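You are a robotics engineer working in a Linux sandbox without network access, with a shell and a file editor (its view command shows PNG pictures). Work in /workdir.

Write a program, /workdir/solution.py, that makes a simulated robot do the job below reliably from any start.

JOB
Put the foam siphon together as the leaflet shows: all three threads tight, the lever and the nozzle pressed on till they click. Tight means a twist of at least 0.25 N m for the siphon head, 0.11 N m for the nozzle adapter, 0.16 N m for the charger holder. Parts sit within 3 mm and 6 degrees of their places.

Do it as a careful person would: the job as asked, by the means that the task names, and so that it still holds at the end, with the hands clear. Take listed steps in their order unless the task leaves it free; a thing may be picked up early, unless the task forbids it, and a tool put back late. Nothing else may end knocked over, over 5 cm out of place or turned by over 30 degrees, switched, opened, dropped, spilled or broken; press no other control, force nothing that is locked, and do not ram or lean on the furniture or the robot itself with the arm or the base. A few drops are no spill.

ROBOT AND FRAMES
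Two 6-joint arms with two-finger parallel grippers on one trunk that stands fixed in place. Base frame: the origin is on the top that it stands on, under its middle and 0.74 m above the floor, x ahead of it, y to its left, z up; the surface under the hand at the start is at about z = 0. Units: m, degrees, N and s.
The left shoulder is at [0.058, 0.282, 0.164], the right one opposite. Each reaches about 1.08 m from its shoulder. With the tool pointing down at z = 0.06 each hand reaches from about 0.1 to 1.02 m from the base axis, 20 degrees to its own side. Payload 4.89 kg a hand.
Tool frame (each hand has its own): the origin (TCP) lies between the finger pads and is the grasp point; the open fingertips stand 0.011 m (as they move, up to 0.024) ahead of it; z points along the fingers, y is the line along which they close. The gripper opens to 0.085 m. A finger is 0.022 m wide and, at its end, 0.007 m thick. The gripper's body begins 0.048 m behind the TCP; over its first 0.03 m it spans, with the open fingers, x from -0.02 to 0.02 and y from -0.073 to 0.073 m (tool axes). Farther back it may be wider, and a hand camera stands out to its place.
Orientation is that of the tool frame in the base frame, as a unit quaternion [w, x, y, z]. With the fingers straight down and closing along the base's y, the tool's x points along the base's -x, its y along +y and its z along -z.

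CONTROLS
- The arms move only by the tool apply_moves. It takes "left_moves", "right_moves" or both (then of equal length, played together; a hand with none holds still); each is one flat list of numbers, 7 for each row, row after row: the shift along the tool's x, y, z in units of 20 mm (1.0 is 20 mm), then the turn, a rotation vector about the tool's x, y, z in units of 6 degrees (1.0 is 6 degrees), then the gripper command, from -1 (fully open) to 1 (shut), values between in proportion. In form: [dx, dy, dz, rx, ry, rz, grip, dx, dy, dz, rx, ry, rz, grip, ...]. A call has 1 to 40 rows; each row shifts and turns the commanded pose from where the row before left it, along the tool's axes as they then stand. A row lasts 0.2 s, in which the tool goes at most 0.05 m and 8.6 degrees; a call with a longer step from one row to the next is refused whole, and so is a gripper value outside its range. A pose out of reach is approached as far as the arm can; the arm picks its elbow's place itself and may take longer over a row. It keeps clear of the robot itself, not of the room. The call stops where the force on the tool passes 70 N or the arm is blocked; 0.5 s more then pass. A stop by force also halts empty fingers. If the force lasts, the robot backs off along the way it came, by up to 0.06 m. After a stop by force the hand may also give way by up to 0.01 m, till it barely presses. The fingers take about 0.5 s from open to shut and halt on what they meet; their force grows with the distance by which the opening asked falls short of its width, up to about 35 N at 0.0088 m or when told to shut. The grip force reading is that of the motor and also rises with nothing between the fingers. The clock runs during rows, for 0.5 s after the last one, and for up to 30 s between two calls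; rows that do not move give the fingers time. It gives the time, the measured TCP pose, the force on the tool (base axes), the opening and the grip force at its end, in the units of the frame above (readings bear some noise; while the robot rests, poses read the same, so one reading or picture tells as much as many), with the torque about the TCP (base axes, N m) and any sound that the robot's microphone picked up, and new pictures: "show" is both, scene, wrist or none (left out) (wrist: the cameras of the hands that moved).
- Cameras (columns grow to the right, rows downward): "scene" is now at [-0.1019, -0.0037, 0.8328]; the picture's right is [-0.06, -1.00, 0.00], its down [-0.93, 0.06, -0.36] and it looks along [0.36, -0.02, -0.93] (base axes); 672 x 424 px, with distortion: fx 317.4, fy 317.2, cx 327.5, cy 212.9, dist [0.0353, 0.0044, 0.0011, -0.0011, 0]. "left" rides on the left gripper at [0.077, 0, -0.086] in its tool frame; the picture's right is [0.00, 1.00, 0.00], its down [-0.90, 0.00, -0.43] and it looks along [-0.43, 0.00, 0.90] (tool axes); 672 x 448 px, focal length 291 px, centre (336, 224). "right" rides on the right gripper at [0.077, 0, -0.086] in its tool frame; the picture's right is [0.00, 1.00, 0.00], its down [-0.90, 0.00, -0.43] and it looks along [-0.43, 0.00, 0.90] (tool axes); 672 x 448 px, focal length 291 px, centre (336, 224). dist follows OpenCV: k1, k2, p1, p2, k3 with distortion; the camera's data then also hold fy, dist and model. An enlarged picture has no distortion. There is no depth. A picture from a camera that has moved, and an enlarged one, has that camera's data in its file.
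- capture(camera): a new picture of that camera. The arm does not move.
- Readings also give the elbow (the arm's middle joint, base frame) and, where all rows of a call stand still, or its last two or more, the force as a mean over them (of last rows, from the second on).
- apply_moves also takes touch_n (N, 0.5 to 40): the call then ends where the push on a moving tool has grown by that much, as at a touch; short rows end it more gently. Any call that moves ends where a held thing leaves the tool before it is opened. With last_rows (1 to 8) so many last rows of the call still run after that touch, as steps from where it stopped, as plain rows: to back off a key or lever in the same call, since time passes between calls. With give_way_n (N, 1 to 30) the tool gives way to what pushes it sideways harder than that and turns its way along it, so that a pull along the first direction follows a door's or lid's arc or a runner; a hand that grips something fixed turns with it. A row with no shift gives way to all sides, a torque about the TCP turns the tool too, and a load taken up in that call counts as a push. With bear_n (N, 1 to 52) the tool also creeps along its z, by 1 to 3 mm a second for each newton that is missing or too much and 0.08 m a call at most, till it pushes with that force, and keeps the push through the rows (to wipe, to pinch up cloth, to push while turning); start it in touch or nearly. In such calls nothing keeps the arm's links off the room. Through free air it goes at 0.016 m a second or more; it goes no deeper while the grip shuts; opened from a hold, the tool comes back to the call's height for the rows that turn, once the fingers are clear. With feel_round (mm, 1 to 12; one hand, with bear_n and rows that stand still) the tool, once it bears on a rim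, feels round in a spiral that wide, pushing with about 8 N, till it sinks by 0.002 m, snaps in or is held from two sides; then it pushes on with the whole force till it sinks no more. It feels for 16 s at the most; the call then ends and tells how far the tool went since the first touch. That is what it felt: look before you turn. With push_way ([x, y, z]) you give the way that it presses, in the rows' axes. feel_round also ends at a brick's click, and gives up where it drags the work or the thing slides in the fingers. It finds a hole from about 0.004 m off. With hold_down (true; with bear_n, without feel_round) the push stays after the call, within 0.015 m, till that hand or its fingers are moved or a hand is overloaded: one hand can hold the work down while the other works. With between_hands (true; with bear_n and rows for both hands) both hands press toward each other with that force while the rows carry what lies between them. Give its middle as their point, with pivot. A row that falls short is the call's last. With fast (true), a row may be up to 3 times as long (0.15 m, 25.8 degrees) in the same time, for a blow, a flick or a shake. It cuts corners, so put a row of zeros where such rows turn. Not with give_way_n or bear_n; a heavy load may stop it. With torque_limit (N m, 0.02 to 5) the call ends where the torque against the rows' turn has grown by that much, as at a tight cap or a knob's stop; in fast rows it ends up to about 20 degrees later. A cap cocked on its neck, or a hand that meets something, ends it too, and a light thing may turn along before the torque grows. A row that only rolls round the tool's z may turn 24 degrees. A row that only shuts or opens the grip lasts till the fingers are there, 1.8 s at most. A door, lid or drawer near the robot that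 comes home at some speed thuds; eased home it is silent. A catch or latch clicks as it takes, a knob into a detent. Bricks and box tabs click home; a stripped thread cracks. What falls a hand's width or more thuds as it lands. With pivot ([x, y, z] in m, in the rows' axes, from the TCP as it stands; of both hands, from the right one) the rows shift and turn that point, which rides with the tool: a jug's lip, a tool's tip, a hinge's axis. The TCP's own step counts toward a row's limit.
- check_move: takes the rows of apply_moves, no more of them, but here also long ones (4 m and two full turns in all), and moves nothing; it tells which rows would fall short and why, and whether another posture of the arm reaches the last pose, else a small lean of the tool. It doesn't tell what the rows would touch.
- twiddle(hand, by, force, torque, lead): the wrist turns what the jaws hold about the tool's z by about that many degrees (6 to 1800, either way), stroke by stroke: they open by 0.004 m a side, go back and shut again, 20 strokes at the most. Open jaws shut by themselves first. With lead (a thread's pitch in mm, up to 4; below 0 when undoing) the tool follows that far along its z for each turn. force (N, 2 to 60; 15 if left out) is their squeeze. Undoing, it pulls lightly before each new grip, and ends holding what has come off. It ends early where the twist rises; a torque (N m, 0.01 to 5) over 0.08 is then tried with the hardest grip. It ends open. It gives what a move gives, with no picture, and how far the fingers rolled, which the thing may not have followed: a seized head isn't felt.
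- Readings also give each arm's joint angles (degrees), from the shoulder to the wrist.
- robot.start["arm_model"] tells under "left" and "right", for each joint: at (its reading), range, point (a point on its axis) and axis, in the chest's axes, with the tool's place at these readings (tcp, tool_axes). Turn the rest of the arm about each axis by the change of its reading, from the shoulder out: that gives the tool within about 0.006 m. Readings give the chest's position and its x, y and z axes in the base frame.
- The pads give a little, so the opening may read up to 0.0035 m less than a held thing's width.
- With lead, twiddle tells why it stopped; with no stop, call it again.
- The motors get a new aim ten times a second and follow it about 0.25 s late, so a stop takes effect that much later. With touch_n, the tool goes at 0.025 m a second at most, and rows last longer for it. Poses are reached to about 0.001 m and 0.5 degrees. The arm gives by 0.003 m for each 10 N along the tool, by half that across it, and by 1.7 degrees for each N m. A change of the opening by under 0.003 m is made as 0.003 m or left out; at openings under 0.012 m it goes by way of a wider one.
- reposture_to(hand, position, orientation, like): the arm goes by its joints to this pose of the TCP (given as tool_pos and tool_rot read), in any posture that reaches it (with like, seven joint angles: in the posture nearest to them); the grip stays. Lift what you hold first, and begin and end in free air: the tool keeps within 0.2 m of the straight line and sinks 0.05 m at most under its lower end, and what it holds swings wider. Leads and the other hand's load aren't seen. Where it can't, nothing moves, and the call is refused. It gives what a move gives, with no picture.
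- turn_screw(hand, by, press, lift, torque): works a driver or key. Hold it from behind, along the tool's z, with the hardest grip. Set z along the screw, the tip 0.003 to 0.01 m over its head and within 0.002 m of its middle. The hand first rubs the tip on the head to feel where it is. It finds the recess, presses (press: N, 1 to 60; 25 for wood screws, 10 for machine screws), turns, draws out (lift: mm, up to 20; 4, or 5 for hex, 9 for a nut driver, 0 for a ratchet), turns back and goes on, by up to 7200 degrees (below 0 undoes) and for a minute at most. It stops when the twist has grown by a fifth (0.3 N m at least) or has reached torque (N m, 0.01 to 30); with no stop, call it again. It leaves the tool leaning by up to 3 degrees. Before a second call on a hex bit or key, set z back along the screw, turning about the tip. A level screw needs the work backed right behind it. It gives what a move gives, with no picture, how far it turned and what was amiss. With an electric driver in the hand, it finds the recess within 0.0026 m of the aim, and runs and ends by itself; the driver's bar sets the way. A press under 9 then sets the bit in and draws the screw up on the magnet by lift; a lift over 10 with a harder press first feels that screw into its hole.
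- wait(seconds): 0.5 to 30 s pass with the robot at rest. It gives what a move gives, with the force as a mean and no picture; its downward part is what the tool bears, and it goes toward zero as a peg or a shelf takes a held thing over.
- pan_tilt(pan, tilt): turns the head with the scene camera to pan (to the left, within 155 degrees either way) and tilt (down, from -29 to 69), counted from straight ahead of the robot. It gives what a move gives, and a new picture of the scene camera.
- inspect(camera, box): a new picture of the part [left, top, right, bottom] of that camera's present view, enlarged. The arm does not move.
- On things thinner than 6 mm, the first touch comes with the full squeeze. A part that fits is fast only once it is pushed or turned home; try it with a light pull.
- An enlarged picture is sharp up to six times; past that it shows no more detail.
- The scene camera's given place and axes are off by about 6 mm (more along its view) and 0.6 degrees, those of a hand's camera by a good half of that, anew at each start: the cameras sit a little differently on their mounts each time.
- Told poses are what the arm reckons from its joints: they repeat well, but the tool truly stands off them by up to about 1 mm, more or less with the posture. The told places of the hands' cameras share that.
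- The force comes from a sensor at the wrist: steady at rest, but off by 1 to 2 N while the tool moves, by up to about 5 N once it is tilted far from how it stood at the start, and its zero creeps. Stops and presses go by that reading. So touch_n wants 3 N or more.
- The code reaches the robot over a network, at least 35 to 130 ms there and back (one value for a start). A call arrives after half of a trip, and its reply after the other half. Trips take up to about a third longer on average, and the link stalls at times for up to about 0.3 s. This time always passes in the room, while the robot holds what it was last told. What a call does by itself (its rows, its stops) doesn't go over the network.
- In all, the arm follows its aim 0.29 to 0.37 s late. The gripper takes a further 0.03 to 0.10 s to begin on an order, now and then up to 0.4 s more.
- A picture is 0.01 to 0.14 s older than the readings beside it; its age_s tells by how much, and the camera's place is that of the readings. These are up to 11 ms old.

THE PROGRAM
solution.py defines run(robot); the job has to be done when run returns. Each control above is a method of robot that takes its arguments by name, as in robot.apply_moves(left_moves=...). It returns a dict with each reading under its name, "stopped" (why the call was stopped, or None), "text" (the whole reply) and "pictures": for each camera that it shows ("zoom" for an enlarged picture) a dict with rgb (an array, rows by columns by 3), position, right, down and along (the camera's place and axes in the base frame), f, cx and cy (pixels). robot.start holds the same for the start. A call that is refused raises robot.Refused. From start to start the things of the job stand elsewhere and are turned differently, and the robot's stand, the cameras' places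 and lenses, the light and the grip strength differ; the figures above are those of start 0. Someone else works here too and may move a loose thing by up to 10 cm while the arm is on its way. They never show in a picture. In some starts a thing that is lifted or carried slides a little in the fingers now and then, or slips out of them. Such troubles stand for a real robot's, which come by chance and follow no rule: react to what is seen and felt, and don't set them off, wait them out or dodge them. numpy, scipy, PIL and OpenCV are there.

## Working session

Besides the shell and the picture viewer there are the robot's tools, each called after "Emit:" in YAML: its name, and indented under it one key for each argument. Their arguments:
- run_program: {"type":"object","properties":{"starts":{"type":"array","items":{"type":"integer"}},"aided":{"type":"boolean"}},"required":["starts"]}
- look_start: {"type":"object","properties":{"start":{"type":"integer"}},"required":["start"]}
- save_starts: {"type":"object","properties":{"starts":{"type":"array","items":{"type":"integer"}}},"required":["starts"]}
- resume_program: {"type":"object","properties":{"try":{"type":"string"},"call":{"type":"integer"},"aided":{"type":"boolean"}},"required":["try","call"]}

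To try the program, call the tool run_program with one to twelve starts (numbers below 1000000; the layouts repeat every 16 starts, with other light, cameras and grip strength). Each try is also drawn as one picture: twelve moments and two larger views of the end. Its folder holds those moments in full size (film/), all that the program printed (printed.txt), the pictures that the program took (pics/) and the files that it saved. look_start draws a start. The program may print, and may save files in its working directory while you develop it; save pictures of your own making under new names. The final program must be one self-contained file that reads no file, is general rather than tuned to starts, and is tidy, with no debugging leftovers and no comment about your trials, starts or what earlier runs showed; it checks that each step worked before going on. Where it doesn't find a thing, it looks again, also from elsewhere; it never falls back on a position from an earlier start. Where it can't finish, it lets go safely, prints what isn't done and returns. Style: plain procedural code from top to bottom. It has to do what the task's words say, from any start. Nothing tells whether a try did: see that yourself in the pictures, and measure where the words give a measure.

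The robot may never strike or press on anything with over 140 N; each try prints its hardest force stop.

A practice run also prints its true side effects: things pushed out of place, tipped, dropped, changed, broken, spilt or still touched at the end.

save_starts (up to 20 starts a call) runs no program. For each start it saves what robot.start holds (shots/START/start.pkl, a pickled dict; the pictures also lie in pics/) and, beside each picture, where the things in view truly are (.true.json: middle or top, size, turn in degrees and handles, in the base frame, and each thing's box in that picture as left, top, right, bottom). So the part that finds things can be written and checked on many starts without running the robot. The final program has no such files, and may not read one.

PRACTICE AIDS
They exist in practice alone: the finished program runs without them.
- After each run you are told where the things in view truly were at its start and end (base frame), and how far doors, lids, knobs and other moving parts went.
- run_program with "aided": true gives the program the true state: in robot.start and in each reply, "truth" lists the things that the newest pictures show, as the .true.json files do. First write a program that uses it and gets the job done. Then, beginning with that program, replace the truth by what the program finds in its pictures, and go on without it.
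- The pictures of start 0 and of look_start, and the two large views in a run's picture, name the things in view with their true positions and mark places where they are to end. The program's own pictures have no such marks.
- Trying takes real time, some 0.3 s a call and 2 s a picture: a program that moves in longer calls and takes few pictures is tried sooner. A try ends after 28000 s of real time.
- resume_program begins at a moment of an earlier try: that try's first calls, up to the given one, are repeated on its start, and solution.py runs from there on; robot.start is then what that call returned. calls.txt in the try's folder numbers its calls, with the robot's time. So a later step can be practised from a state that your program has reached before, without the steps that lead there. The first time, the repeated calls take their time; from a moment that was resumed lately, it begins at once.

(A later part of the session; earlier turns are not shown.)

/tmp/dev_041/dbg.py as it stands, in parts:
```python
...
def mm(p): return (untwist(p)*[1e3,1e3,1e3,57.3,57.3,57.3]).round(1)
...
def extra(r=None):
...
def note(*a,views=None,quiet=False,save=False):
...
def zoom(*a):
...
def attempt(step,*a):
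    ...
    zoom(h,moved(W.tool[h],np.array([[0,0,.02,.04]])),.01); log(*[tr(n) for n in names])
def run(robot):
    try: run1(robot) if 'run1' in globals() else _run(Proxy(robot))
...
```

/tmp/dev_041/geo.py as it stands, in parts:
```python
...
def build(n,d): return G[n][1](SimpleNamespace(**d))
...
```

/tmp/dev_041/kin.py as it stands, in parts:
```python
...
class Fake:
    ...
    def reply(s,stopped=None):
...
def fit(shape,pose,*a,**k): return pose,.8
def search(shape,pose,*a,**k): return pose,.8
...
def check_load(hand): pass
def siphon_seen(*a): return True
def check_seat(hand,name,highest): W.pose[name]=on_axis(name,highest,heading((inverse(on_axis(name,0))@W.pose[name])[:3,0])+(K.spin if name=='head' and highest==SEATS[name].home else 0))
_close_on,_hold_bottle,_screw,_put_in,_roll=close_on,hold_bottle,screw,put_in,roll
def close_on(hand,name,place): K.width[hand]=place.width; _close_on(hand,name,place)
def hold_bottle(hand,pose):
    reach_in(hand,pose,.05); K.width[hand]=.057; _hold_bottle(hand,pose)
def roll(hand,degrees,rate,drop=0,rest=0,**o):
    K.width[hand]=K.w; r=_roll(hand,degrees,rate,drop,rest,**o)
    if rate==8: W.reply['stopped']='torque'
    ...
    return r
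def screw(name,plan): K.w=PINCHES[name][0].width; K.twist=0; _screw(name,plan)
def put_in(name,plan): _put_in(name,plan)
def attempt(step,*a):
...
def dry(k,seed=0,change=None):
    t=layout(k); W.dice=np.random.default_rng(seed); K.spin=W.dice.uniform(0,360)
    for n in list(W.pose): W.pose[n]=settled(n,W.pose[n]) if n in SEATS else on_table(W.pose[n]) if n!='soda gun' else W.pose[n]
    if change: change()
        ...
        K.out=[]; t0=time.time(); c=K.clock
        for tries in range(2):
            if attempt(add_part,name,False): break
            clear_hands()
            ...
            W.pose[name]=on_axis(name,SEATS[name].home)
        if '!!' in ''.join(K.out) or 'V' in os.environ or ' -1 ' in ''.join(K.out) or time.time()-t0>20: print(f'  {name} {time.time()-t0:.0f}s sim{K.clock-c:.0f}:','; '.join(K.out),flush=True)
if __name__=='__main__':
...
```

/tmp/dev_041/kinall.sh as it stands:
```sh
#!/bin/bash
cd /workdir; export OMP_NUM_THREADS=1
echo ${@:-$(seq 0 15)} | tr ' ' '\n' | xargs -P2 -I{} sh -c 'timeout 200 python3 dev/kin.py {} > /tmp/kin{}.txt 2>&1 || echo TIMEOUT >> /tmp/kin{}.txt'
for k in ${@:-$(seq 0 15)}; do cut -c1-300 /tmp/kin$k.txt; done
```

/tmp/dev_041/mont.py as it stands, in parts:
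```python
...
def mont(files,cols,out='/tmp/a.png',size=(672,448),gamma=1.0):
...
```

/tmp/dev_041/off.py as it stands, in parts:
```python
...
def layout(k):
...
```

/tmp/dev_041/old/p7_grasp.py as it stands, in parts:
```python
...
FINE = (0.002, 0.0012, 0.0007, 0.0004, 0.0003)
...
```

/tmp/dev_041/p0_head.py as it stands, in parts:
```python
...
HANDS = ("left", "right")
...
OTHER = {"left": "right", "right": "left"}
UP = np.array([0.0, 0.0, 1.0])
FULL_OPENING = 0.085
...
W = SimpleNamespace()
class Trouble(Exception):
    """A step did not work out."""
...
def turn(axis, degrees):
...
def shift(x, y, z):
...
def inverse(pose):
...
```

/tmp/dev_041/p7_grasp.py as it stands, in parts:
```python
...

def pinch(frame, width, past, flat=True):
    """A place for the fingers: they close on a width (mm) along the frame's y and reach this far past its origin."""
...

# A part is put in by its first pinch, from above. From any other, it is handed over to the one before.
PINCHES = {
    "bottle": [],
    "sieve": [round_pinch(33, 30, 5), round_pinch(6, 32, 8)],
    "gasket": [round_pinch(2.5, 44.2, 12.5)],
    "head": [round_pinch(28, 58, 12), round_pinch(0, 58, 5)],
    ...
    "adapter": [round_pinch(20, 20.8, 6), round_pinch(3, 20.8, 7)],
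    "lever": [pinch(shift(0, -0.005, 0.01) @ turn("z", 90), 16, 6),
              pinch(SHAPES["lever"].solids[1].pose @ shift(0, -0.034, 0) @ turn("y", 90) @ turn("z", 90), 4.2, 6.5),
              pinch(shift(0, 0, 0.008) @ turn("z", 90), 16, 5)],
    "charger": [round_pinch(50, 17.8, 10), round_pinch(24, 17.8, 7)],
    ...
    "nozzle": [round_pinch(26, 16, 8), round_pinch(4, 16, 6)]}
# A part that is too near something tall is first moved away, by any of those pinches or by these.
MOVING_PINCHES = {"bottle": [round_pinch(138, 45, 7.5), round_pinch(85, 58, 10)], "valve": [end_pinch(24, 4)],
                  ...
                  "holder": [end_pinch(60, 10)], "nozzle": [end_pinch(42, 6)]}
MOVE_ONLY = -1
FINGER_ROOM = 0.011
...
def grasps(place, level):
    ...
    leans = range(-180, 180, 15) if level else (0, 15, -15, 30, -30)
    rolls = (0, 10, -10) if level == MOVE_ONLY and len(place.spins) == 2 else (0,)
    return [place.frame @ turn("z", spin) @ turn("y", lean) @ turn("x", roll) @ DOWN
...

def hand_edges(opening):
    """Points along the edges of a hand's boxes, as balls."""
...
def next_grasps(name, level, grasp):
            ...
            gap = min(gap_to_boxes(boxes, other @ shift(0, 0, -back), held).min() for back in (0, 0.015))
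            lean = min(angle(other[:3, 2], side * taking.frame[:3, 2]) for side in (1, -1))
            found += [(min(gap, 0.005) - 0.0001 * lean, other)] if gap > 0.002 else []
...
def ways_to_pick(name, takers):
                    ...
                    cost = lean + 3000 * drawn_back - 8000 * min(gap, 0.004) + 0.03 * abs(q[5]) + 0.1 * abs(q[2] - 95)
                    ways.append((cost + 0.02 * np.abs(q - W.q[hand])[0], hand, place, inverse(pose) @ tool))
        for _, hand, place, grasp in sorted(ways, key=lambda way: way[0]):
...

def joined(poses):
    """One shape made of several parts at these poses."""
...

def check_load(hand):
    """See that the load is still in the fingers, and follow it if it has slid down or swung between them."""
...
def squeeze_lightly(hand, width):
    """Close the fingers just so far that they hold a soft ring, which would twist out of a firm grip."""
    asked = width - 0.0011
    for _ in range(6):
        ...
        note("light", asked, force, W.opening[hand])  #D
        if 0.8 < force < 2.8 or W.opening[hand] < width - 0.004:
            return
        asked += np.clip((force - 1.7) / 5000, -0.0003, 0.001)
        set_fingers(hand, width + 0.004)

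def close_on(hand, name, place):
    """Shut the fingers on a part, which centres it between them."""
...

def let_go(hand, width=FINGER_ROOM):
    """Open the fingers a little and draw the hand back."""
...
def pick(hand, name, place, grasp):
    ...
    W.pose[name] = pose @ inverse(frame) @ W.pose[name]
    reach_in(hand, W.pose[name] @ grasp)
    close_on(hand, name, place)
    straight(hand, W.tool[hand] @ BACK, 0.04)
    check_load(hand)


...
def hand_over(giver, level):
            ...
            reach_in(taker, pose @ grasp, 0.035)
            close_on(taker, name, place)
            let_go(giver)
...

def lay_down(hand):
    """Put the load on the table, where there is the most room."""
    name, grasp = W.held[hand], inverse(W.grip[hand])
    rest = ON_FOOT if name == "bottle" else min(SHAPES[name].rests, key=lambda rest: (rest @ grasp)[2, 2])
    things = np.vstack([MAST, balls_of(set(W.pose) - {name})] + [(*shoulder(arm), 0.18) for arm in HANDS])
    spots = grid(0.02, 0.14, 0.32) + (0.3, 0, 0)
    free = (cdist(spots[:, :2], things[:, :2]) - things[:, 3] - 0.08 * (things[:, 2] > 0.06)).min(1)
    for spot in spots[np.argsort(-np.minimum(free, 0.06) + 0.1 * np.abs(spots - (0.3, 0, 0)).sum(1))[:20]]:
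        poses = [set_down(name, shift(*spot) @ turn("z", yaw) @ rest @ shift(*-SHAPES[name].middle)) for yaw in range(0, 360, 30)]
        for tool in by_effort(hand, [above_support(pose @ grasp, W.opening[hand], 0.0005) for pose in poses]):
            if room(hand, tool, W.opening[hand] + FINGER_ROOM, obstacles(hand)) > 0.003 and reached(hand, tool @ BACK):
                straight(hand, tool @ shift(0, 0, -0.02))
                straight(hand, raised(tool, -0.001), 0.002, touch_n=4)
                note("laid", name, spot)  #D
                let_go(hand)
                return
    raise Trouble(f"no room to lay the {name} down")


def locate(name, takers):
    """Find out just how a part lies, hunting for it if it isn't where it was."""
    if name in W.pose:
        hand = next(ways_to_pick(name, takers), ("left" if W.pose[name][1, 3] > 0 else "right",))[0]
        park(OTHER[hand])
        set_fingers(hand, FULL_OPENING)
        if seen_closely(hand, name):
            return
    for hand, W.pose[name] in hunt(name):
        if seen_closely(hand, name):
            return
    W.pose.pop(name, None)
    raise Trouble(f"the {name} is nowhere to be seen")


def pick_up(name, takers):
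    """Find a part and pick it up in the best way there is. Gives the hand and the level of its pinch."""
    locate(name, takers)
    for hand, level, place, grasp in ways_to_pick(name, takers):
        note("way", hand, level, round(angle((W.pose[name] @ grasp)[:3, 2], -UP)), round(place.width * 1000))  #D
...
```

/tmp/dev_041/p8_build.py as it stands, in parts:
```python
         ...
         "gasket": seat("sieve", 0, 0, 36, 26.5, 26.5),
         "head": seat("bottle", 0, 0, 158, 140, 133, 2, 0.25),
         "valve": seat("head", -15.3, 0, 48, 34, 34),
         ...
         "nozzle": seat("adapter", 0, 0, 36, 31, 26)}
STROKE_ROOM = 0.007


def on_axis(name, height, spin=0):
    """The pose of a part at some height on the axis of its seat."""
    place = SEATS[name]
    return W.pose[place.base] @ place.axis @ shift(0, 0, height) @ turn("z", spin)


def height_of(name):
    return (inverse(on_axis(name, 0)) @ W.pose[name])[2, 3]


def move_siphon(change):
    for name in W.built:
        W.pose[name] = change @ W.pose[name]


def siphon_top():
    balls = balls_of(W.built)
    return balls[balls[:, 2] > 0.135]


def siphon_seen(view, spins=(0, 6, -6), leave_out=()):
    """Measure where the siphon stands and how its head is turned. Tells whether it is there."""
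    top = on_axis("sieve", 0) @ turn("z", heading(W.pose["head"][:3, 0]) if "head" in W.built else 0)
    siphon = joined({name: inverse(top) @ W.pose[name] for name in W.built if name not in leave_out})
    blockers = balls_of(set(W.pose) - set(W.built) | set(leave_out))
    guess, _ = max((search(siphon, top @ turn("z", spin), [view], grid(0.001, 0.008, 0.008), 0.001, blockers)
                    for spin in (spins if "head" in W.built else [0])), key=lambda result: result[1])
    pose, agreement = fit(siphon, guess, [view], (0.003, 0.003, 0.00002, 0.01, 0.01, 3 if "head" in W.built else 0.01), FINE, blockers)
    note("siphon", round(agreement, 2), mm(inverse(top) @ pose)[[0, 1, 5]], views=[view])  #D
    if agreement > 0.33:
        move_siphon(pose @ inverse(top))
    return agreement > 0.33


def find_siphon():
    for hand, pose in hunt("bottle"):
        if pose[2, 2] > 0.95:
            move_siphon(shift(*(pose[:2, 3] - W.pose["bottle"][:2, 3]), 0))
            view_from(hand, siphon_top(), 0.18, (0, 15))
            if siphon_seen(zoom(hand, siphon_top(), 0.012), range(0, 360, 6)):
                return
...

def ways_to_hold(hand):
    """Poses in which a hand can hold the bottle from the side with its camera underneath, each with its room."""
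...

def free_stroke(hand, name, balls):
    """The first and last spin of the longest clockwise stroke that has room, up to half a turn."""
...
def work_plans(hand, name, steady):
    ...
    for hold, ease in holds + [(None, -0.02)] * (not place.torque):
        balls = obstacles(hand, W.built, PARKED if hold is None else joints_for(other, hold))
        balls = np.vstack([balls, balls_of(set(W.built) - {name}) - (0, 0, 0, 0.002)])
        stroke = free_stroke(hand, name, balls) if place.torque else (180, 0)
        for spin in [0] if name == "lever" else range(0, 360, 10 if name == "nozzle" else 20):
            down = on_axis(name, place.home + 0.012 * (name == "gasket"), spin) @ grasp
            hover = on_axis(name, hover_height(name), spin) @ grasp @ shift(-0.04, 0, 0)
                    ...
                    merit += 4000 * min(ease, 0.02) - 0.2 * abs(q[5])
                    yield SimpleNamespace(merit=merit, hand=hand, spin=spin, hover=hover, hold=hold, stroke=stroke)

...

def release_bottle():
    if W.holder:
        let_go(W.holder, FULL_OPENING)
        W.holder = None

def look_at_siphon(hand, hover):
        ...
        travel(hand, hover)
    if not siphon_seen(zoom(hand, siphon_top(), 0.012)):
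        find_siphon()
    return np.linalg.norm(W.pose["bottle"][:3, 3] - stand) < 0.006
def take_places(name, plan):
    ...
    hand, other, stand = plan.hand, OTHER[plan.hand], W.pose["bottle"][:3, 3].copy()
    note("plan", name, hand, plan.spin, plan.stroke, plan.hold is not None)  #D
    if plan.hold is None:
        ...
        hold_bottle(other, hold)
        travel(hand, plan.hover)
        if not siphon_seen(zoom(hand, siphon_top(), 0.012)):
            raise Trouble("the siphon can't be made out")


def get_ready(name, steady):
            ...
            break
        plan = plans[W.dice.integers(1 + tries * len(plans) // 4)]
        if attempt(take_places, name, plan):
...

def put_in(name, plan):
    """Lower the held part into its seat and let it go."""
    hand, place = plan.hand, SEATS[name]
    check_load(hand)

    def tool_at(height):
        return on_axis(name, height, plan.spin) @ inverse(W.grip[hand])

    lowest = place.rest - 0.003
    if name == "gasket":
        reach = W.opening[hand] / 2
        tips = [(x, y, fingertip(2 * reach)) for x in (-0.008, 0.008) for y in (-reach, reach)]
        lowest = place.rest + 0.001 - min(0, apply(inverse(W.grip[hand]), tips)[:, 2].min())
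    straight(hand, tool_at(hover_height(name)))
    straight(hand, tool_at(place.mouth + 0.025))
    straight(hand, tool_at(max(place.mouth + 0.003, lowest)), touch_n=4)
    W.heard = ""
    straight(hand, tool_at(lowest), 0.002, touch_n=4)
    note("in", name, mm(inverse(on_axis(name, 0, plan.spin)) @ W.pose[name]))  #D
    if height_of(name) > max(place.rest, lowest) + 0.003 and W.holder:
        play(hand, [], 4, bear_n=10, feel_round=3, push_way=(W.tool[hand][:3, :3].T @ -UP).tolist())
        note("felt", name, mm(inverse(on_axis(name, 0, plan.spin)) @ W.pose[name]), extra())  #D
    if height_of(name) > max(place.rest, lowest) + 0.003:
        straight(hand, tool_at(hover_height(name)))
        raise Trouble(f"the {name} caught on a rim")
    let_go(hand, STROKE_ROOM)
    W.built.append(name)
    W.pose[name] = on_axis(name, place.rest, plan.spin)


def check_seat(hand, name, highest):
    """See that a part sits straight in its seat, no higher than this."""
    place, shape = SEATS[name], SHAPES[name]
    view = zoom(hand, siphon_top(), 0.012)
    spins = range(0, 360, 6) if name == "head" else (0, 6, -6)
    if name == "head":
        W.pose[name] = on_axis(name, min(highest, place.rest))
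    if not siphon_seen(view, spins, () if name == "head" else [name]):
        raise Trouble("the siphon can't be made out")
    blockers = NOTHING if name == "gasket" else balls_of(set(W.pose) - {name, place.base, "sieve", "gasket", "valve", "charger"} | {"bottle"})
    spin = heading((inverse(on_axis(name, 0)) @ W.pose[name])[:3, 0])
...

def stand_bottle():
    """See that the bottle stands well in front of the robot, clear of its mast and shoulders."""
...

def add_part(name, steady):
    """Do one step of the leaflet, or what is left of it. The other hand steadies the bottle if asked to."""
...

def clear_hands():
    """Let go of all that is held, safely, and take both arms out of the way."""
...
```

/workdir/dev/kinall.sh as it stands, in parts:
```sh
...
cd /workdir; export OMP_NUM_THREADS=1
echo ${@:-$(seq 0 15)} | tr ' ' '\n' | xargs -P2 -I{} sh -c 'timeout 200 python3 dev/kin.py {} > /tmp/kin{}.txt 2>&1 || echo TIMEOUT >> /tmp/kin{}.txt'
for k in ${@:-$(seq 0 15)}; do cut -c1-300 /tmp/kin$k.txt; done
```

```bash
cd /workdir; python3 - <<'EOF'
P='dev/p7_grasp.py'
s=open(P).read()
def sub(old,new):
    global s
    assert s.count(old)==1,(s.count(old),old); s=s.replace(old,new)
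def cut(a,b,new):
    global s
    i=s.index(a); j=s.index(b,i) if b else len(s); s=s[:i]+new+s[j:]
cut('def pinch(','# A part is put in','''def pinch(frames, width, past, most_lean=180):
    """Places for the fingers: they close on a width (mm) along a frame's y and reach this far past its origin."""
    return SimpleNamespace(frames=frames, width=width / 1000, past=past / 1000, most_lean=most_lean)


def flat_pinch(frame, width, past):
    return pinch([frame, frame @ turn("z", 180)], width, past)


def round_pinch(height, width, past, aside=0.0, most_lean=180):
    frames = [turn("z", spin) @ shift(0, aside / 1000, height / 1000) for spin in range(0, 360, 10)]
    return pinch(frames, width, past, most_lean)


def end_pinch(length, past):
    return flat_pinch(shift(0, 0, length / 2000) @ ON_SIDE, length, past)


# The soft gasket stays round when it is taken by its wall. On its peg, only a light grip round it fits.
BY_WALL = round_pinch(2.5, 10.3, 2.5, aside=16.9, most_lean=0)
LIGHTLY = round_pinch(2.5, 44.2, 12.5)
''')
sub('''"gasket": [round_pinch(2.5, 44.2, 12.5)],''','''"gasket": [BY_WALL],''')
sub('''    "lever": [pinch(shift(0, -0.005, 0.01) @ turn("z", 90), 16, 6),
              pinch(SHAPES["lever"].solids[1].pose @ shift(0, -0.034, 0) @ turn("y", 90) @ turn("z", 90), 4.2, 6.5),
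              pinch(shift(0, 0, 0.008) @ turn("z", 90), 16, 5)],''','''    "lever": [flat_pinch(shift(0, -0.005, 0.01) @ turn("z", 90), 16, 6),
              flat_pinch(SHAPES["lever"].solids[1].pose @ shift(0, -0.034, 0) @ turn("y", 90) @ turn("z", 90), 4.2, 6.5),
              flat_pinch(shift(0, 0, 0.008) @ turn("z", 90), 16, 5)],''')
cut('# A part that is too near','MOVE_ONLY =','''# A part that can't be taken so where it is, is first moved to a free place, by any of those pinches or by these.
MOVING_PINCHES = {
    "bottle": [round_pinch(138, 45, 7.5), round_pinch(85, 58, 10)],
    "gasket": [LIGHTLY],
    "valve": [end_pinch(24, 4)],
    "adapter": [end_pinch(36, 7)],
    "lever": [end_pinch(16, 6)],
    "charger": [end_pinch(65, 6)],
    "holder": [end_pinch(60, 10)],
    "nozzle": [end_pinch(42, 6)]}
''')
cut('    rolls = (0, 10, -10)','def hand_edges','''    rolls = (0, 10, -10) if level == MOVE_ONLY and len(place.frames) == 2 else (0,)
    return [frame @ turn("y", lean) @ turn("x", roll) @ DOWN @ shift(0, 0, place.past - fingertip(place.width))
            for lean in leans if abs(lean) <= place.most_lean for frame in place.frames for roll in rolls]


''')
sub('taking.frame[:3, 2]','taking.frames[0][:3, 2]')
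sub('''                    ways.append((cost + 0.02 * np.abs(q - W.q[hand])[0], hand, place, inverse(pose) @ tool))''',
'''                    cost += 0.02 * abs(q[0] - W.q[hand][0]) + 12 * W.tries * W.dice.random()
                    ways.append((cost, hand, place, inverse(pose) @ tool))''')
cut('def joined(','def check_load','''def joined(poses, covers=()):
    """One shape made of several parts at these poses, of which some may only be covers."""
    solids = {name: [SimpleNamespace(**{**vars(solid), "pose": pose @ solid.pose}) for solid in SHAPES[name].solids]
              for name, pose in poses.items()}
    return shape(*[solid for name in poses if name not in covers for solid in solids[name]],
                 covers=[solid for name in covers for solid in solids[name]])


''')
sub('''        if 0.8 < force < 2.8 or W.opening[hand] < width - 0.004:
            return
        asked += np.clip((force - 1.7) / 5000, -0.0003, 0.001)''','''        if 0.6 < force < 2.2 or W.opening[hand] < width - 0.004:
            return
        asked += np.clip((force - 1.3) / 5000, -0.0002, 0.001)''')
sub('asked = width - 0.0011','asked = width - 0.001')
cut('def close_on(','def let_go','''def close_on(hand, name, place, grasp):
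    """Shut the fingers on a part, which centres it between them."""
    if place is LIGHTLY:
        squeeze_lightly(hand, place.width)
    else:
        set_fingers(hand, 0)
    if not -0.004 < W.opening[hand] - place.width < 0.003:
        raise Trouble(f"the fingers closed to {W.opening[hand]:.3f} m on the {name}")
    grip = inverse(W.tool[hand]) @ W.pose[name]
    W.held[hand], W.grip[hand] = name, shift(0, -(grip @ grasp)[1, 3], 0) @ grip


''')
sub('''    reach_in(hand, W.pose[name] @ grasp)
    close_on(hand, name, place)
''','''    reach_in(hand, W.pose[name] @ grasp)
    if place is BY_WALL:
        straight(hand, W.tool[hand] @ shift(0, 0, 0.0025), 0.0005, touch_n=3)
    close_on(hand, name, place, grasp)
''')
sub('close_on(taker, name, place)','close_on(taker, name, place, grasp)')
cut('def lay_down(','def pick_up','''def lay_down(hand):
    """Put the load on the table, nearby where there is room; the bottle well in front of the robot."""
    name, grasp = W.held[hand], inverse(W.grip[hand])
    rest = ON_FOOT if name == "bottle" else min(SHAPES[name].rests, key=lambda rest: (rest @ grasp)[2, 2])
    things = np.vstack([MAST, balls_of(set(W.pose) - {name})] + [(*shoulder(arm), 0.18) for arm in HANDS])
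    spots = grid(0.02, 0.14, 0.32) + (0.3, 0, 0)
    free = (cdist(spots[:, :2], things[:, :2]) - things[:, 3] - 0.08 * (things[:, 2] > 0.06)).min(1)
    away = np.linalg.norm(spots[:, :2] - ((0.3, 0) if name == "bottle" else middle_of(name)[:2]), axis=1)
    for spot in spots[np.argsort(0.1 * away - np.minimum(free, 0.06))[:20]]:
        poses = [set_down(name, shift(*spot) @ turn("z", yaw) @ rest @ shift(*-SHAPES[name].middle)) for yaw in range(0, 360, 30)]
        for tool in by_effort(hand, [above_support(pose @ grasp, W.opening[hand], 0.0005) for pose in poses]):
            if room(hand, tool, W.opening[hand] + FINGER_ROOM, obstacles(hand)) > 0.003 and reached(hand, tool @ BACK):
                straight(hand, tool @ shift(0, 0, -0.02))
                straight(hand, raised(tool, -0.001), 0.002, touch_n=4)
                note("laid", name, spot)  #D
                let_go(hand)
                W.pose[name] = set_down(name, W.pose[name])
                return
    raise Trouble(f"no room to lay the {name} down")


def locate(name, takers):
    """Find out just how a part lies, hunting for it if it isn't where it was."""
    if name in W.pose:
        nearest = next(ways_to_pick(name, takers), ("left" if W.pose[name][1, 3] > 0 else "right",))[0]
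        for hand in (nearest, OTHER[nearest]):
            park(OTHER[hand])
            set_fingers(hand, FULL_OPENING)
            if seen_closely(hand, name):
                return
    for hand, W.pose[name] in hunt(name):
        if seen_closely(hand, name):
            return
    W.pose.pop(name, None)
    raise Trouble(f"the {name} is nowhere to be seen")


''')
open(P,'w').write(s)

P='dev/p8_build.py'
s=open(P).read()
sub('158, 140, 133, 2, 0.25','158, 140, 134.3, 2, 0.25')
cut('def on_axis(','def ways_to_hold','''def on_axis(name, height, spin=0):
    """The pose of a part at some height on the axis of its seat. Only the lever's spin counts from its base."""
    place = SEATS[name]
    foot = W.pose[place.base] @ place.axis @ shift(0, 0, height)
    return (foot if name == "lever" else shift(*foot[:3, 3])) @ turn("z", spin)


def height_of(name):
    return W.pose[name][2, 3] - on_axis(name, 0)[2, 3]


def seat_at(name, height):
    """Note that a part is on the axis of its seat, at this height."""
    W.pose[name] = on_axis(name, height, 0 if name == "lever" else heading(W.pose[name][:3, 0]))


def move_siphon(change):
    for name in W.built:
        W.pose[name] = change @ W.pose[name]


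def siphon_top():
    balls = balls_of(W.built)
    return balls[balls[:, 2] > 0.135]


def siphon_views(hand):
    """Enlarged views of the siphon's top from where a hand is and, if there is room, from farther round."""
    start, axis = W.tool[hand], shift(*W.pose["bottle"][:3, 3])
    balls, load, views = obstacles(hand), load_of(hand), []
    for spin in (75, -75, 50, -50, 30, -30):
        pose = axis @ turn("z", spin) @ inverse(axis) @ start
        way = tool_line(hand, start, pose)
        if way and all(clearance(hand, q, W.opening[hand], balls, load) > 0.01 for q in way):
            straight(hand, pose)
            views.append(zoom(hand, siphon_top(), 0.012))
            straight(hand, start)
            break
    return views + [zoom(hand, siphon_top(), 0.012)]


def siphon_seen(views, spins=(0, 6, -6), covers=()):
    """Measure where the siphon's top is and how its head is turned. Tells whether it is there."""
    headed = "head" in W.built
    top = shift(*W.pose["bottle"][:2, 3], 0.17 if headed else 0.15)
    siphon = joined({name: inverse(top) @ W.pose[name] for name in W.built}, covers)
    blockers = balls_of(set(W.pose) - set(W.built))
    guess, _ = max((search(siphon, top @ turn("z", spin), views, grid(0.001, 0.008, 0.008), 0.001, blockers)
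                    for spin in (spins if headed else [0])), key=lambda result: result[1])
    spread = (0.003, 0.003, 0.001 if len(views) > 1 else 0.00002, 0.5, 0.5, 3 if headed else 0.01)
    pose, agreement = fit(siphon, guess, views, spread, FINE, blockers)
    if agreement > 0.3:
        move_siphon(on_table(pose) @ inverse(on_table(top)))
    note("siphon", len(views), round(agreement, 2), mm(inverse(top) @ pose), views=views)  #D
    return agreement > 0.3


def find_siphon():
    for hand, pose in hunt("bottle"):
        if pose[2, 2] > 0.95:
            move_siphon(shift(*(pose[:2, 3] - W.pose["bottle"][:2, 3]), 0))
            if view_from(hand, siphon_top(), 0.18, (0, 15)) and siphon_seen(siphon_views(hand), ANY_SPIN):
                return
    raise Trouble("the bottle is nowhere to be seen standing")


''')
sub('STROKE_ROOM = 0.007\n','STROKE_ROOM = 0.007\nANY_SPIN = range(0, 360, 6)\n')
sub('''on_axis(name, place.home + 0.012 * (name == "gasket"), spin) @ grasp''','''on_axis(name, place.mouth if name == "gasket" else place.home, spin) @ grasp''')
sub('''    if not siphon_seen(zoom(hand, siphon_top(), 0.012)):
        find_siphon()''','''    if not siphon_seen([zoom(hand, siphon_top(), 0.012)]) and not siphon_seen(siphon_views(hand), ANY_SPIN):
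        find_siphon()''')
sub('''        travel(hand, plan.hover)
        if not siphon_seen(zoom(hand, siphon_top(), 0.012)):
            raise Trouble("the siphon can't be made out")
''','''    travel(hand, plan.hover)
    if not siphon_seen(siphon_views(hand)):
        raise Trouble("the siphon can't be made out")
''')
sub('''        release_bottle()
    raise Trouble(f"no room''','''        release_bottle()
        if name not in W.built and not W.held[plan.hand]:
            raise Trouble(f"the {name} has to be fetched again")
    raise Trouble(f"no room''')
sub('W.dice.integers(1 + tries * len(plans) // 4)','W.dice.integers(1 + min(tries + W.tries, 3) * len(plans) // 4)')
cut('def put_in(','def stand_bottle','''def put_in(name, plan):
    """Lower the held part into its seat and let it go. The gasket is let go just over its collar."""
    hand, place = plan.hand, SEATS[name]
    check_load(hand)

    def tool_at(height):
        return on_axis(name, height, plan.spin) @ inverse(W.grip[hand])

    lowest = place.rest - 0.003
    if name == "gasket":
        lowest = place.mouth + 0.001 - min(0, apply(inverse(W.grip[hand]), (0, 0, fingertip(W.opening[hand])))[2])
    straight(hand, tool_at(hover_height(name)))
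    straight(hand, tool_at(place.mouth + 0.025))
    straight(hand, tool_at(max(place.mouth + 0.003, lowest)), touch_n=4)
    W.heard = ""
    straight(hand, tool_at(lowest), 0.002, touch_n=4)
    note("in", name, mm(inverse(on_axis(name, 0, plan.spin)) @ W.pose[name]))  #D
    if height_of(name) > max(place.rest, lowest) + 0.003 and W.holder:
        play(hand, [], 4, bear_n=10, feel_round=3, push_way=(W.tool[hand][:3, :3].T @ -UP).tolist())
        note("felt", name, mm(inverse(on_axis(name, 0, plan.spin)) @ W.pose[name]), extra())  #D
    if height_of(name) > max(place.rest, lowest) + 0.003:
        straight(hand, tool_at(hover_height(name)))
        raise Trouble(f"the {name} caught on a rim")
    let_go(hand, STROKE_ROOM)
    W.built.append(name)
    seat_at(name, place.rest)


def square_up(hand):
    """Close the fingers on the bottle's neck from several sides, which centres the sieve and the gasket on it."""
    set_fingers(hand, 0.068)
    done = []
    for pose in by_effort(hand, [on_axis("sieve", 0.141 + fingertip(0.045), spin) @ DOWN for spin in range(0, 360, 30)]):
        if (all(abs(pose[:3, 1] @ other[:3, 1]) < 0.6 for other in done)
                and room(hand, pose, 0.068, obstacles(hand)) > 0.001 and reached(hand, pose @ BACK)):
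            reach_in(hand, pose)
            set_fingers(hand, 0.0447)
            note("squared", W.opening[hand], W.reply[hand + "_gripper_force"])  #D
            let_go(hand, 0.023)
            done.append(pose)


def sits_in_place(name, views):
    """Whether the views show a part where it is thought to sit on the siphon."""
    covers = [other for other in W.built if other != name]
    part = joined({other: inverse(W.pose[name]) @ W.pose[other] for other in W.built}, covers)
    blockers = balls_of(set(W.pose) - set(W.built))
    guesses = W.pose[name], search(part, W.pose[name], views, grid(0.0005, 0, 0, 0.008), 0.001, blockers)[0]
    fits = [fit(part, guess, views, (0.0007, 0.0007, 0.002, 2, 2, 1), FINE[1:], blockers) for guess in guesses]
    pose, agreement = fits[int(fits[1][1] > fits[0][1] + 0.08)]
    distance, degrees = miss(W.pose[name], pose)
    note("seat", name, np.round([a for _, a in fits], 2), mm(inverse(W.pose[name]) @ pose), views=views)  #D
    return agreement > 0.25 and distance < 0.003 and degrees < 6


def seen_seated(hand, name):
    """Look at a part that has been put in, in doubt also from other sides. Tells whether it sits in its place."""
    spins, covers = (ANY_SPIN, []) if name == "head" else ((0, 6, -6), [name])
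    views = siphon_views(hand)
    while not (siphon_seen(views[-2:], spins, covers) and sits_in_place(name, views[-2:])):
        if len(views) > 3 or not view_from(hand, siphon_top(), 0.18, (15, 30), views):
            return False
        views.append(zoom(hand, siphon_top(), 0.012))
    return True


def roll(hand, degrees, rate, drop=0.0, regrip=True, rest=0, **options):
    """Set the fingers as asked and roll the tool, clockwise as seen from above. Gives how far it got."""
    before, count = W.q[hand][5], int(np.ceil(abs(degrees) / rate))
    step = np.array([0, 0, drop, 0, 0, np.radians(degrees)]) / count
    send(hand, [0 * step] * regrip + [step] * count + [0 * step] * rest, **options)
    return abs(W.q[hand][5] - before)


def new_stroke(hand, name, first):
    """Roll the open fingers back to where the strokes begin; they shut as the next one does."""
    W.asked[hand] = PINCHES[name][0].width + STROKE_ROOM
    if abs(W.q[hand][5] - first) > 2:
        roll(hand, -abs(W.q[hand][5] - first), 24, rest=1)
    W.asked[hand] = 0


def run_down(hand, name, first, length):
    """Turn a part down its thread, quickly till near the end, and up to where the twist rises."""
    place, jams = SEATS[name], 0
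    left = 360 * (height_of(name) - place.home) / place.pitch
    while left > -720:
        new_stroke(hand, name, first)
        degrees, rate, limit = (min(length, left - 60), 24, 0.16) if left > 90 else (length, 8, 0.1)
        left -= roll(hand, degrees, rate, place.pitch * degrees / 360 * (left > -100), torque_limit=limit)
        note("stroke", round(left), W.reply[hand + "_moment"], W.reply[hand + "_contact_force"], W.opening[hand], extra()[:60], quiet=not W.reply["stopped"])  #D
        seat_at(name, place.home + place.pitch * max(left, 0) / 360)
        jams += bool(W.reply["stopped"])
        if abs(W.opening[hand] - PINCHES[name][0].width) > 0.004:
            break
        if W.reply["stopped"] and (left < 200 or jams > 4):
            return
    raise Trouble(f"the {name} doesn't take the thread")


def tighten(hand, name, first, length):
    """Turn a part on by small steps, till the twist is well over what the job asks."""
    torque, strongest = SEATS[name].torque, 0.0
    curve = []  #D
    for _ in range(2 + 100 // length):
        new_stroke(hand, name, first)
        idle = W.reply[hand + "_moment"][2]
        set_fingers(hand, 0)
        while strongest < 2.2 * torque and abs(W.q[hand][5] - first) < min(length - 4, 70):
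            roll(hand, 4, 4, regrip=False, rest=2)
            strongest = max(strongest, W.reply[hand + "_moment"][2] - idle)
            curve.append(round(W.reply[hand + "_moment"][2] - idle, 2))  #D
        if strongest > 1.6 * torque:
            break
    note("tight", name, *curve)  #D
    if strongest < 1.25 * torque:
        raise Trouble(f"the {name} isn't tight")


def screw(hand, name):
    """Screw a part home, stroke by stroke."""
    begins, ends = free_stroke(hand, name, room_to_work(hand, name))
    if begins - ends < 20:
        raise Trouble(f"no room to turn the {name}")
    start = on_axis(name, height_of(name), begins) @ straight_grasp(name)
    set_fingers(hand, PINCHES[name][0].width + STROKE_ROOM)
    travel(hand, start @ BACK)
    reach_in(hand, start)
    first = W.q[hand][5]
    try:
        run_down(hand, name, first, begins - ends)
        tighten(hand, name, first, begins - ends)
    finally:
        let_go(hand, STROKE_ROOM)


def press(hand, name, spin):
    """Press a part home with the shut fingertips, as hard as it takes to click."""
    top = height_of(name) + SHAPES[name].solids[0].box[1, 2]
    above = on_axis(name, top + 0.004 + fingertip(0), spin) @ shift(0, 0.6 * straight_grasp(name)[1, 3], 0)
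    above[:3, :3] = above[:3, :3] @ straight_grasp(name)[:3, :3]
    set_fingers(hand, 0)
    travel(hand, above @ shift(0, 0, -0.04))
    reach_in(hand, above, 0.02)
    for force, step in ((18, 0.001), (30, 0.001), (40, 0.001), (40, 0.0025)):
        straight(hand, above @ shift(0, 0, 0.024), step, touch_n=force)
        note("press", force, mm(inverse(above) @ W.tool[hand])[2], W.heard)  #D
        if "snap" in W.heard:
            break
    straight(hand, above @ BACK)
    if "snap" not in W.heard:
        raise Trouble(f"the {name} didn't click")


''')
sub('''        balls = obstacles(hand, W.built, PARKED if hold is None else joints_for(other, hold))
        balls = np.vstack([balls, balls_of(set(W.built) - {name}) - (0, 0, 0, 0.002)])
''','''        balls = room_to_work(hand, name, PARKED if hold is None else joints_for(other, hold))
''')
sub('''def free_stroke(''','''def room_to_work(hand, name, other_q=None):
    """What a hand must not meet while it works on a part; it may come close to the rest of the siphon."""
    return np.vstack([obstacles(hand, W.built, other_q), balls_of(set(W.built) - {name}) - (0, 0, 0, 0.002)])


def free_stroke(''')
sub('hover=hover, hold=hold, stroke=stroke)','hover=hover, hold=hold)')
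sub('plan.spin, plan.stroke, plan.hold','plan.spin, plan.hold')
cut('def add_part(','def clear_hands','''def add_part(name):
    """Do one step of the leaflet, or what is left of it. After a failure, the other hand steadies the bottle."""
    place, steady = SEATS[name], W.tries > 0 and name != "gasket"
    if name not in W.built:
        fetch(name, [hand for hand in HANDS if any(work_plans(hand, name, steady))])
    plan = get_ready(name, steady)
    if name not in W.built:
        put_in(name, plan)
        if name == "gasket":
            truth_here(plan.hand, "gasket", "sieve")  #D
            square_up(plan.hand)
        if not seen_seated(plan.hand, name):
            W.built.remove(name)
            raise Trouble(f"the {name} doesn't sit in its seat")
    if place.rest > place.home:
        if place.torque:
            screw(plan.hand, name)
        elif "snap" not in W.heard:
            press(plan.hand, name, plan.spin)
        seat_at(name, place.home)
        if not seen_seated(plan.hand, name):
            raise Trouble(f"the {name} isn't home")
    release_bottle()


''')
cut('def run(robot)',None,'''def build():
    """Go through the leaflet's steps, each with several tries. Gives those that are not done."""
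    for name in PARTS:
        for W.tries in range(6):
            note("start", name, W.tries, save=not W.tries)  #D
            if attempt(stand_bottle) if name == "bottle" else attempt(add_part, name):
                break
            clear_hands()
        else:
            return PARTS[PARTS.index(name):]
    return ()


def run(robot):
    begin(robot)
    survey()
    undone = build()
    clear_hands()
    note("end", undone)  #D
    if undone:
        print("Not done:", ", ".join(undone))
''')
open(P,'w').write(s)

P='dev/kin.py'
s=open(P).read()
cut('def siphon_seen','_close_on,','''def siphon_seen(*a): return True
def truth_here(*a): pass
def seen_seated(hand,name):
    siphon_views(hand)
    if name=='head' and height_of(name)<.135: W.pose[name]=W.pose[name]@turn('z',K.spin)
    return True
''')
sub('def close_on(hand,name,place): K.width[hand]=place.width; _close_on(hand,name,place)','def close_on(hand,name,place,grasp): K.width[hand]=place.width; _close_on(hand,name,place,grasp)')
sub('def roll(hand,degrees,rate,drop=0,rest=0,**o):\n    K.width[hand]=K.w; r=_roll(hand,degrees,rate,drop,rest,**o)','def roll(hand,degrees,rate,drop=0,**o):\n    K.width[hand]=K.w; r=_roll(hand,degrees,rate,drop,**o)')
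sub('def screw(name,plan): K.w=PINCHES[name][0].width; K.twist=0; _screw(name,plan)','def screw(hand,name): K.w=PINCHES[name][0].width; K.twist=0; _screw(hand,name)')
sub('''        for tries in range(2):
            if attempt(add_part,name,False): break''','''        for W.tries in range(2):
            if attempt(stand_bottle) if name=='bottle' else attempt(add_part,name): break''')
sub("or ' -1 ' in ''.join(K.out) or","or (' -1 ' in ''.join(K.out) and name!='gasket') or")
open(P,'w').write(s)
EOF
sed -i 's/W.heard,W.holder=.., *None/W.heard,W.holder,W.tries="",None,0/' dev/dbg.py; grep -n "W.heard,W.holder" dev/dbg.py
export OMP_NUM_THREADS=1; V=1 timeout 300 python3 dev/kin.py 0 | cut -c1-250
```

```text
45:    W.heard,W.holder,W.tries="",None,0
layout 0 [0.2948 0.043 ]
  bottle 0s sim0: 
  sieve 2s sim48: way right 0 0 30; plan right 340 False
  gasket 4s sim116: way right -1 0 44; laid gasket [0.16 0.12 0.  ]; way right 0 0 10; !!no room to work on the gasket; laid gasket [0.16 0.12 0.  ]; way right 0 0 10; !!no room to work on the gasket; laid gasket [0.16 0.12 0.  ]
  head 4s sim121: way right 0 15 58; plan right 0 True
  valve 1s sim46: way right 0 4 12; plan right 340 False
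  adapter 3s sim152: way left 1 1 21; plan right 220 True
  lever 2s sim96: way right 1 0 4; plan left 0 True
  charger 1s sim49: way left 0 0 18; plan left 40 False
  holder 3s sim144: way left 1 0 30; plan right 40 True
  nozzle 8s sim128: way right -1 15 42; laid nozzle [ 0.18 -0.1   0.  ]; way right 1 0 16; plan left 30 True
```

```bash
cd /workdir; sed -i 's/on_axis(name, place.mouth if name == "gasket" else place.home, spin)/on_axis(name, place.mouth + 0.005 if name == "gasket" else place.home, spin)/' dev/p8_build.py
time dev/kinall.sh
```

```text
layout 0 [0.2948 0.043 ]
  nozzle 5s sim124: way right -1 15 42; laid nozzle [ 0.18 -0.1   0.  ]; way right 1 0 16; plan left 30 True
layout 1 [0.3243 0.1074]
  adapter 4s sim52: !!no way to take hold of the adapter; !!no way to take hold of the adapter
  lever 8s sim200: way left 2 6 16; plan left 0 True; !!no free way for the left arm; plan left 0 True; !!no free way for the left arm; plan left 0 True
  holder 7s sim193: way right 1 10 30; plan left 300 True; !!no free way for the left arm; plan left 340 True
layout 2 [0.3076 0.015 ]
  adapter 5s sim193: way right -1 31 36; laid adapter [ 0.38 -0.22  0.  ]; way left 1 0 21; plan right 220 True
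  holder 4s sim182: way left -1 12 30; laid holder [ 0.36 -0.26  0.  ]; way left 1 0 30; plan right 40 True
layout 3 [0.1246 0.1003]
  bottle 6s sim48: way right -1 0 45; laid bottle [ 0.3 -0.2  0. ]
  head 12s sim126: way right -1 0 58; laid head [0.36 0.2  0.  ]; way right -1 0 58; !!the head can't be got into a fit grip; laid head [0.36 0.2  0.  ]; way right -1 0 58; laid head [0.36 0.2  0.  ]; way right -1 0 58; !!the head can't be got into a fit grip; laid head [0.36 0.2  0.  ]
  adapter 7s sim141: way left -1 6 36; laid adapter [ 0.16 -0.12  0.  ]; way left -1 0 21; !!the adapter can't be got into a fit grip; laid adapter [ 0.16 -0.12  0.  ]; way left -1 0 21; laid adapter [ 0.16 -0.12  0.  ]; way left -1 0 21; !!the adapter can't be got into a fit grip; laid adapter [ 0.
layout 4 [0.2978 0.0496]
layout 5 [ 0.3838 -0.0796]
layout 6 [0.2236 0.0365]
layout 7 [0.2717 0.0553]
  nozzle 6s sim117: way right -1 4 16; laid nozzle [ 0.34 -0.1   0.  ]; way right 1 0 16; plan left 290 True
layout 8 [ 0.3066 -0.0488]
  adapter 6s sim177: way left -1 41 21; laid adapter [0.18 0.1  0.  ]; way left 0 0 21; plan left 240 True
  nozzle 7s sim129: way right -1 13 42; laid nozzle [ 0.38 -0.24  0.  ]; way right 1 0 16; plan left 190 True
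layout 9 [0.1317 0.098 ]
  bottle 6s sim45: way right -1 0 45; laid bottle [0.42 0.22 0.  ]
layout 10 [0.0256 0.1708]
  bottle 7s sim43: way left -1 0 45; laid bottle [ 0.3 -0.2  0. ]
layout 11 [ 0.1381 -0.1412]
  bottle 6s sim44: way left -1 0 45; laid bottle [0.28 0.02 0.  ]
  adapter 5s sim200: way right -1 14 21; laid adapter [ 0.4  -0.26  0.  ]; way left 1 0 21; plan right 180 True
  lever 3s sim127: way left -1 10 4; laid lever [ 0.4  -0.26  0.  ]; way left 1 0 4; plan right 0 True
layout 12 [0.0593 0.1247]
  bottle 6s sim40: way left -1 0 45; laid bottle [ 0.3  -0.18  0.  ]
layout 13 [0.1153 0.0833]
  bottle 6s sim45: way right -1 0 45; laid bottle [0.38 0.1  0.  ]
  valve 14s sim90: !!no free way for the right arm; way right 0 5 12; plan right 40 True
  adapter 6s sim192: way right 1 19 21; !!no way to hand the adapter over; laid adapter [0.22 0.16 0.  ]; way right 1 0 21; plan left 160 True
layout 14 [0.3908 0.0449]
layout 15 [0.3918 0.0745]
  lever 3s sim120: way right -1 0 16; laid lever [0.22 0.04 0.  ]; way right 1 0 4; plan left 0 True
  nozzle 4s sim121: way right -1 2 42; laid nozzle [ 0.38 -0.26  0.  ]; way right 1 0 16; plan left 210 True
real	4m18.057s
user	8m16.635s
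sys	0m4.909s
```

```bash
cd /workdir; export OMP_NUM_THREADS=1; cat > /tmp/d1.py <<'EOF'
__name__='x'
exec(open('/workdir/dev/kin.py').read())
def prep(k):
    layout(k)
    for n in list(W.pose): W.pose[n]=settled(n,W.pose[n]) if n in SEATS else on_table(W.pose[n]) if n!='soda gun' else W.pose[n]
    W.robot=Fake()
def topview(k,f):
    im=np.full((700,1300,3),255,np.uint8)
    for n in W.pose:
        for b in balls_of([n]): cv2.circle(im,(int(650-b[1]*1000),int(620-b[0]*1000)),max(1,int(b[3]*1000)),(200,200,200) if 'rack' in n else (0,0,255) if n=='bottle' else (120,60,0),-1)
    for n in PARTS: p=middle_of(n); cv2.putText(im,n,(int(660-p[1]*1000),int(610-p[0]*1000)),0,.7,(0,0,0),2)
    for b in MAST[MAST[:,2]<.14]: cv2.circle(im,(int(650-b[1]*1000),int(620-b[0]*1000)),int(b[3]*1000),(0,0,0),-1)
    for h in HANDS: p=shoulder(h); cv2.circle(im,(int(650-p[1]*1000),int(620-p[0]*1000)),75,(0,0,0),-1)
    cv2.putText(im,f'L{k}',(20,60),0,2,(0,0,0),3); cv2.imwrite(f,im)
EOF
cat > /tmp/d2.py <<'EOF'
exec(open('/tmp/d1.py').read())
fs=[]
for k in (1,3,9,10,12,13):
    prep(k); topview(k,f'/tmp/top{k}.png'); fs.append(f'/tmp/top{k}.png')
os.system('python3 dev/mont.py 2 650 1 '+' '.join(fs))
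prep(3); W.pose['bottle']=shift(.3,-.2,0); W.built=['bottle']
for n in('sieve','gasket'): W.built.append(n); W.pose[n]=on_axis(n,SEATS[n].home)
for h in HANDS:
    hs=ways_to_hold(h); print(h,len(hs),[(round(heading(p[:3,2])),round(g*1000)) for p,g in hs[:12]],len(list(work_plans(OTHER[h],'head',False))))
EOF
python3 /tmp/d2.py
```

```text
left 0 [] 0
right 15 [(-70, 13), (-60, 13), (-80, 12), (-50, 12), (-90, 12), (-80, 6), (-90, 6), (-50, 6), (-70, 6), (-60, 6), (-40, 6), (-60, 5)] 0
```

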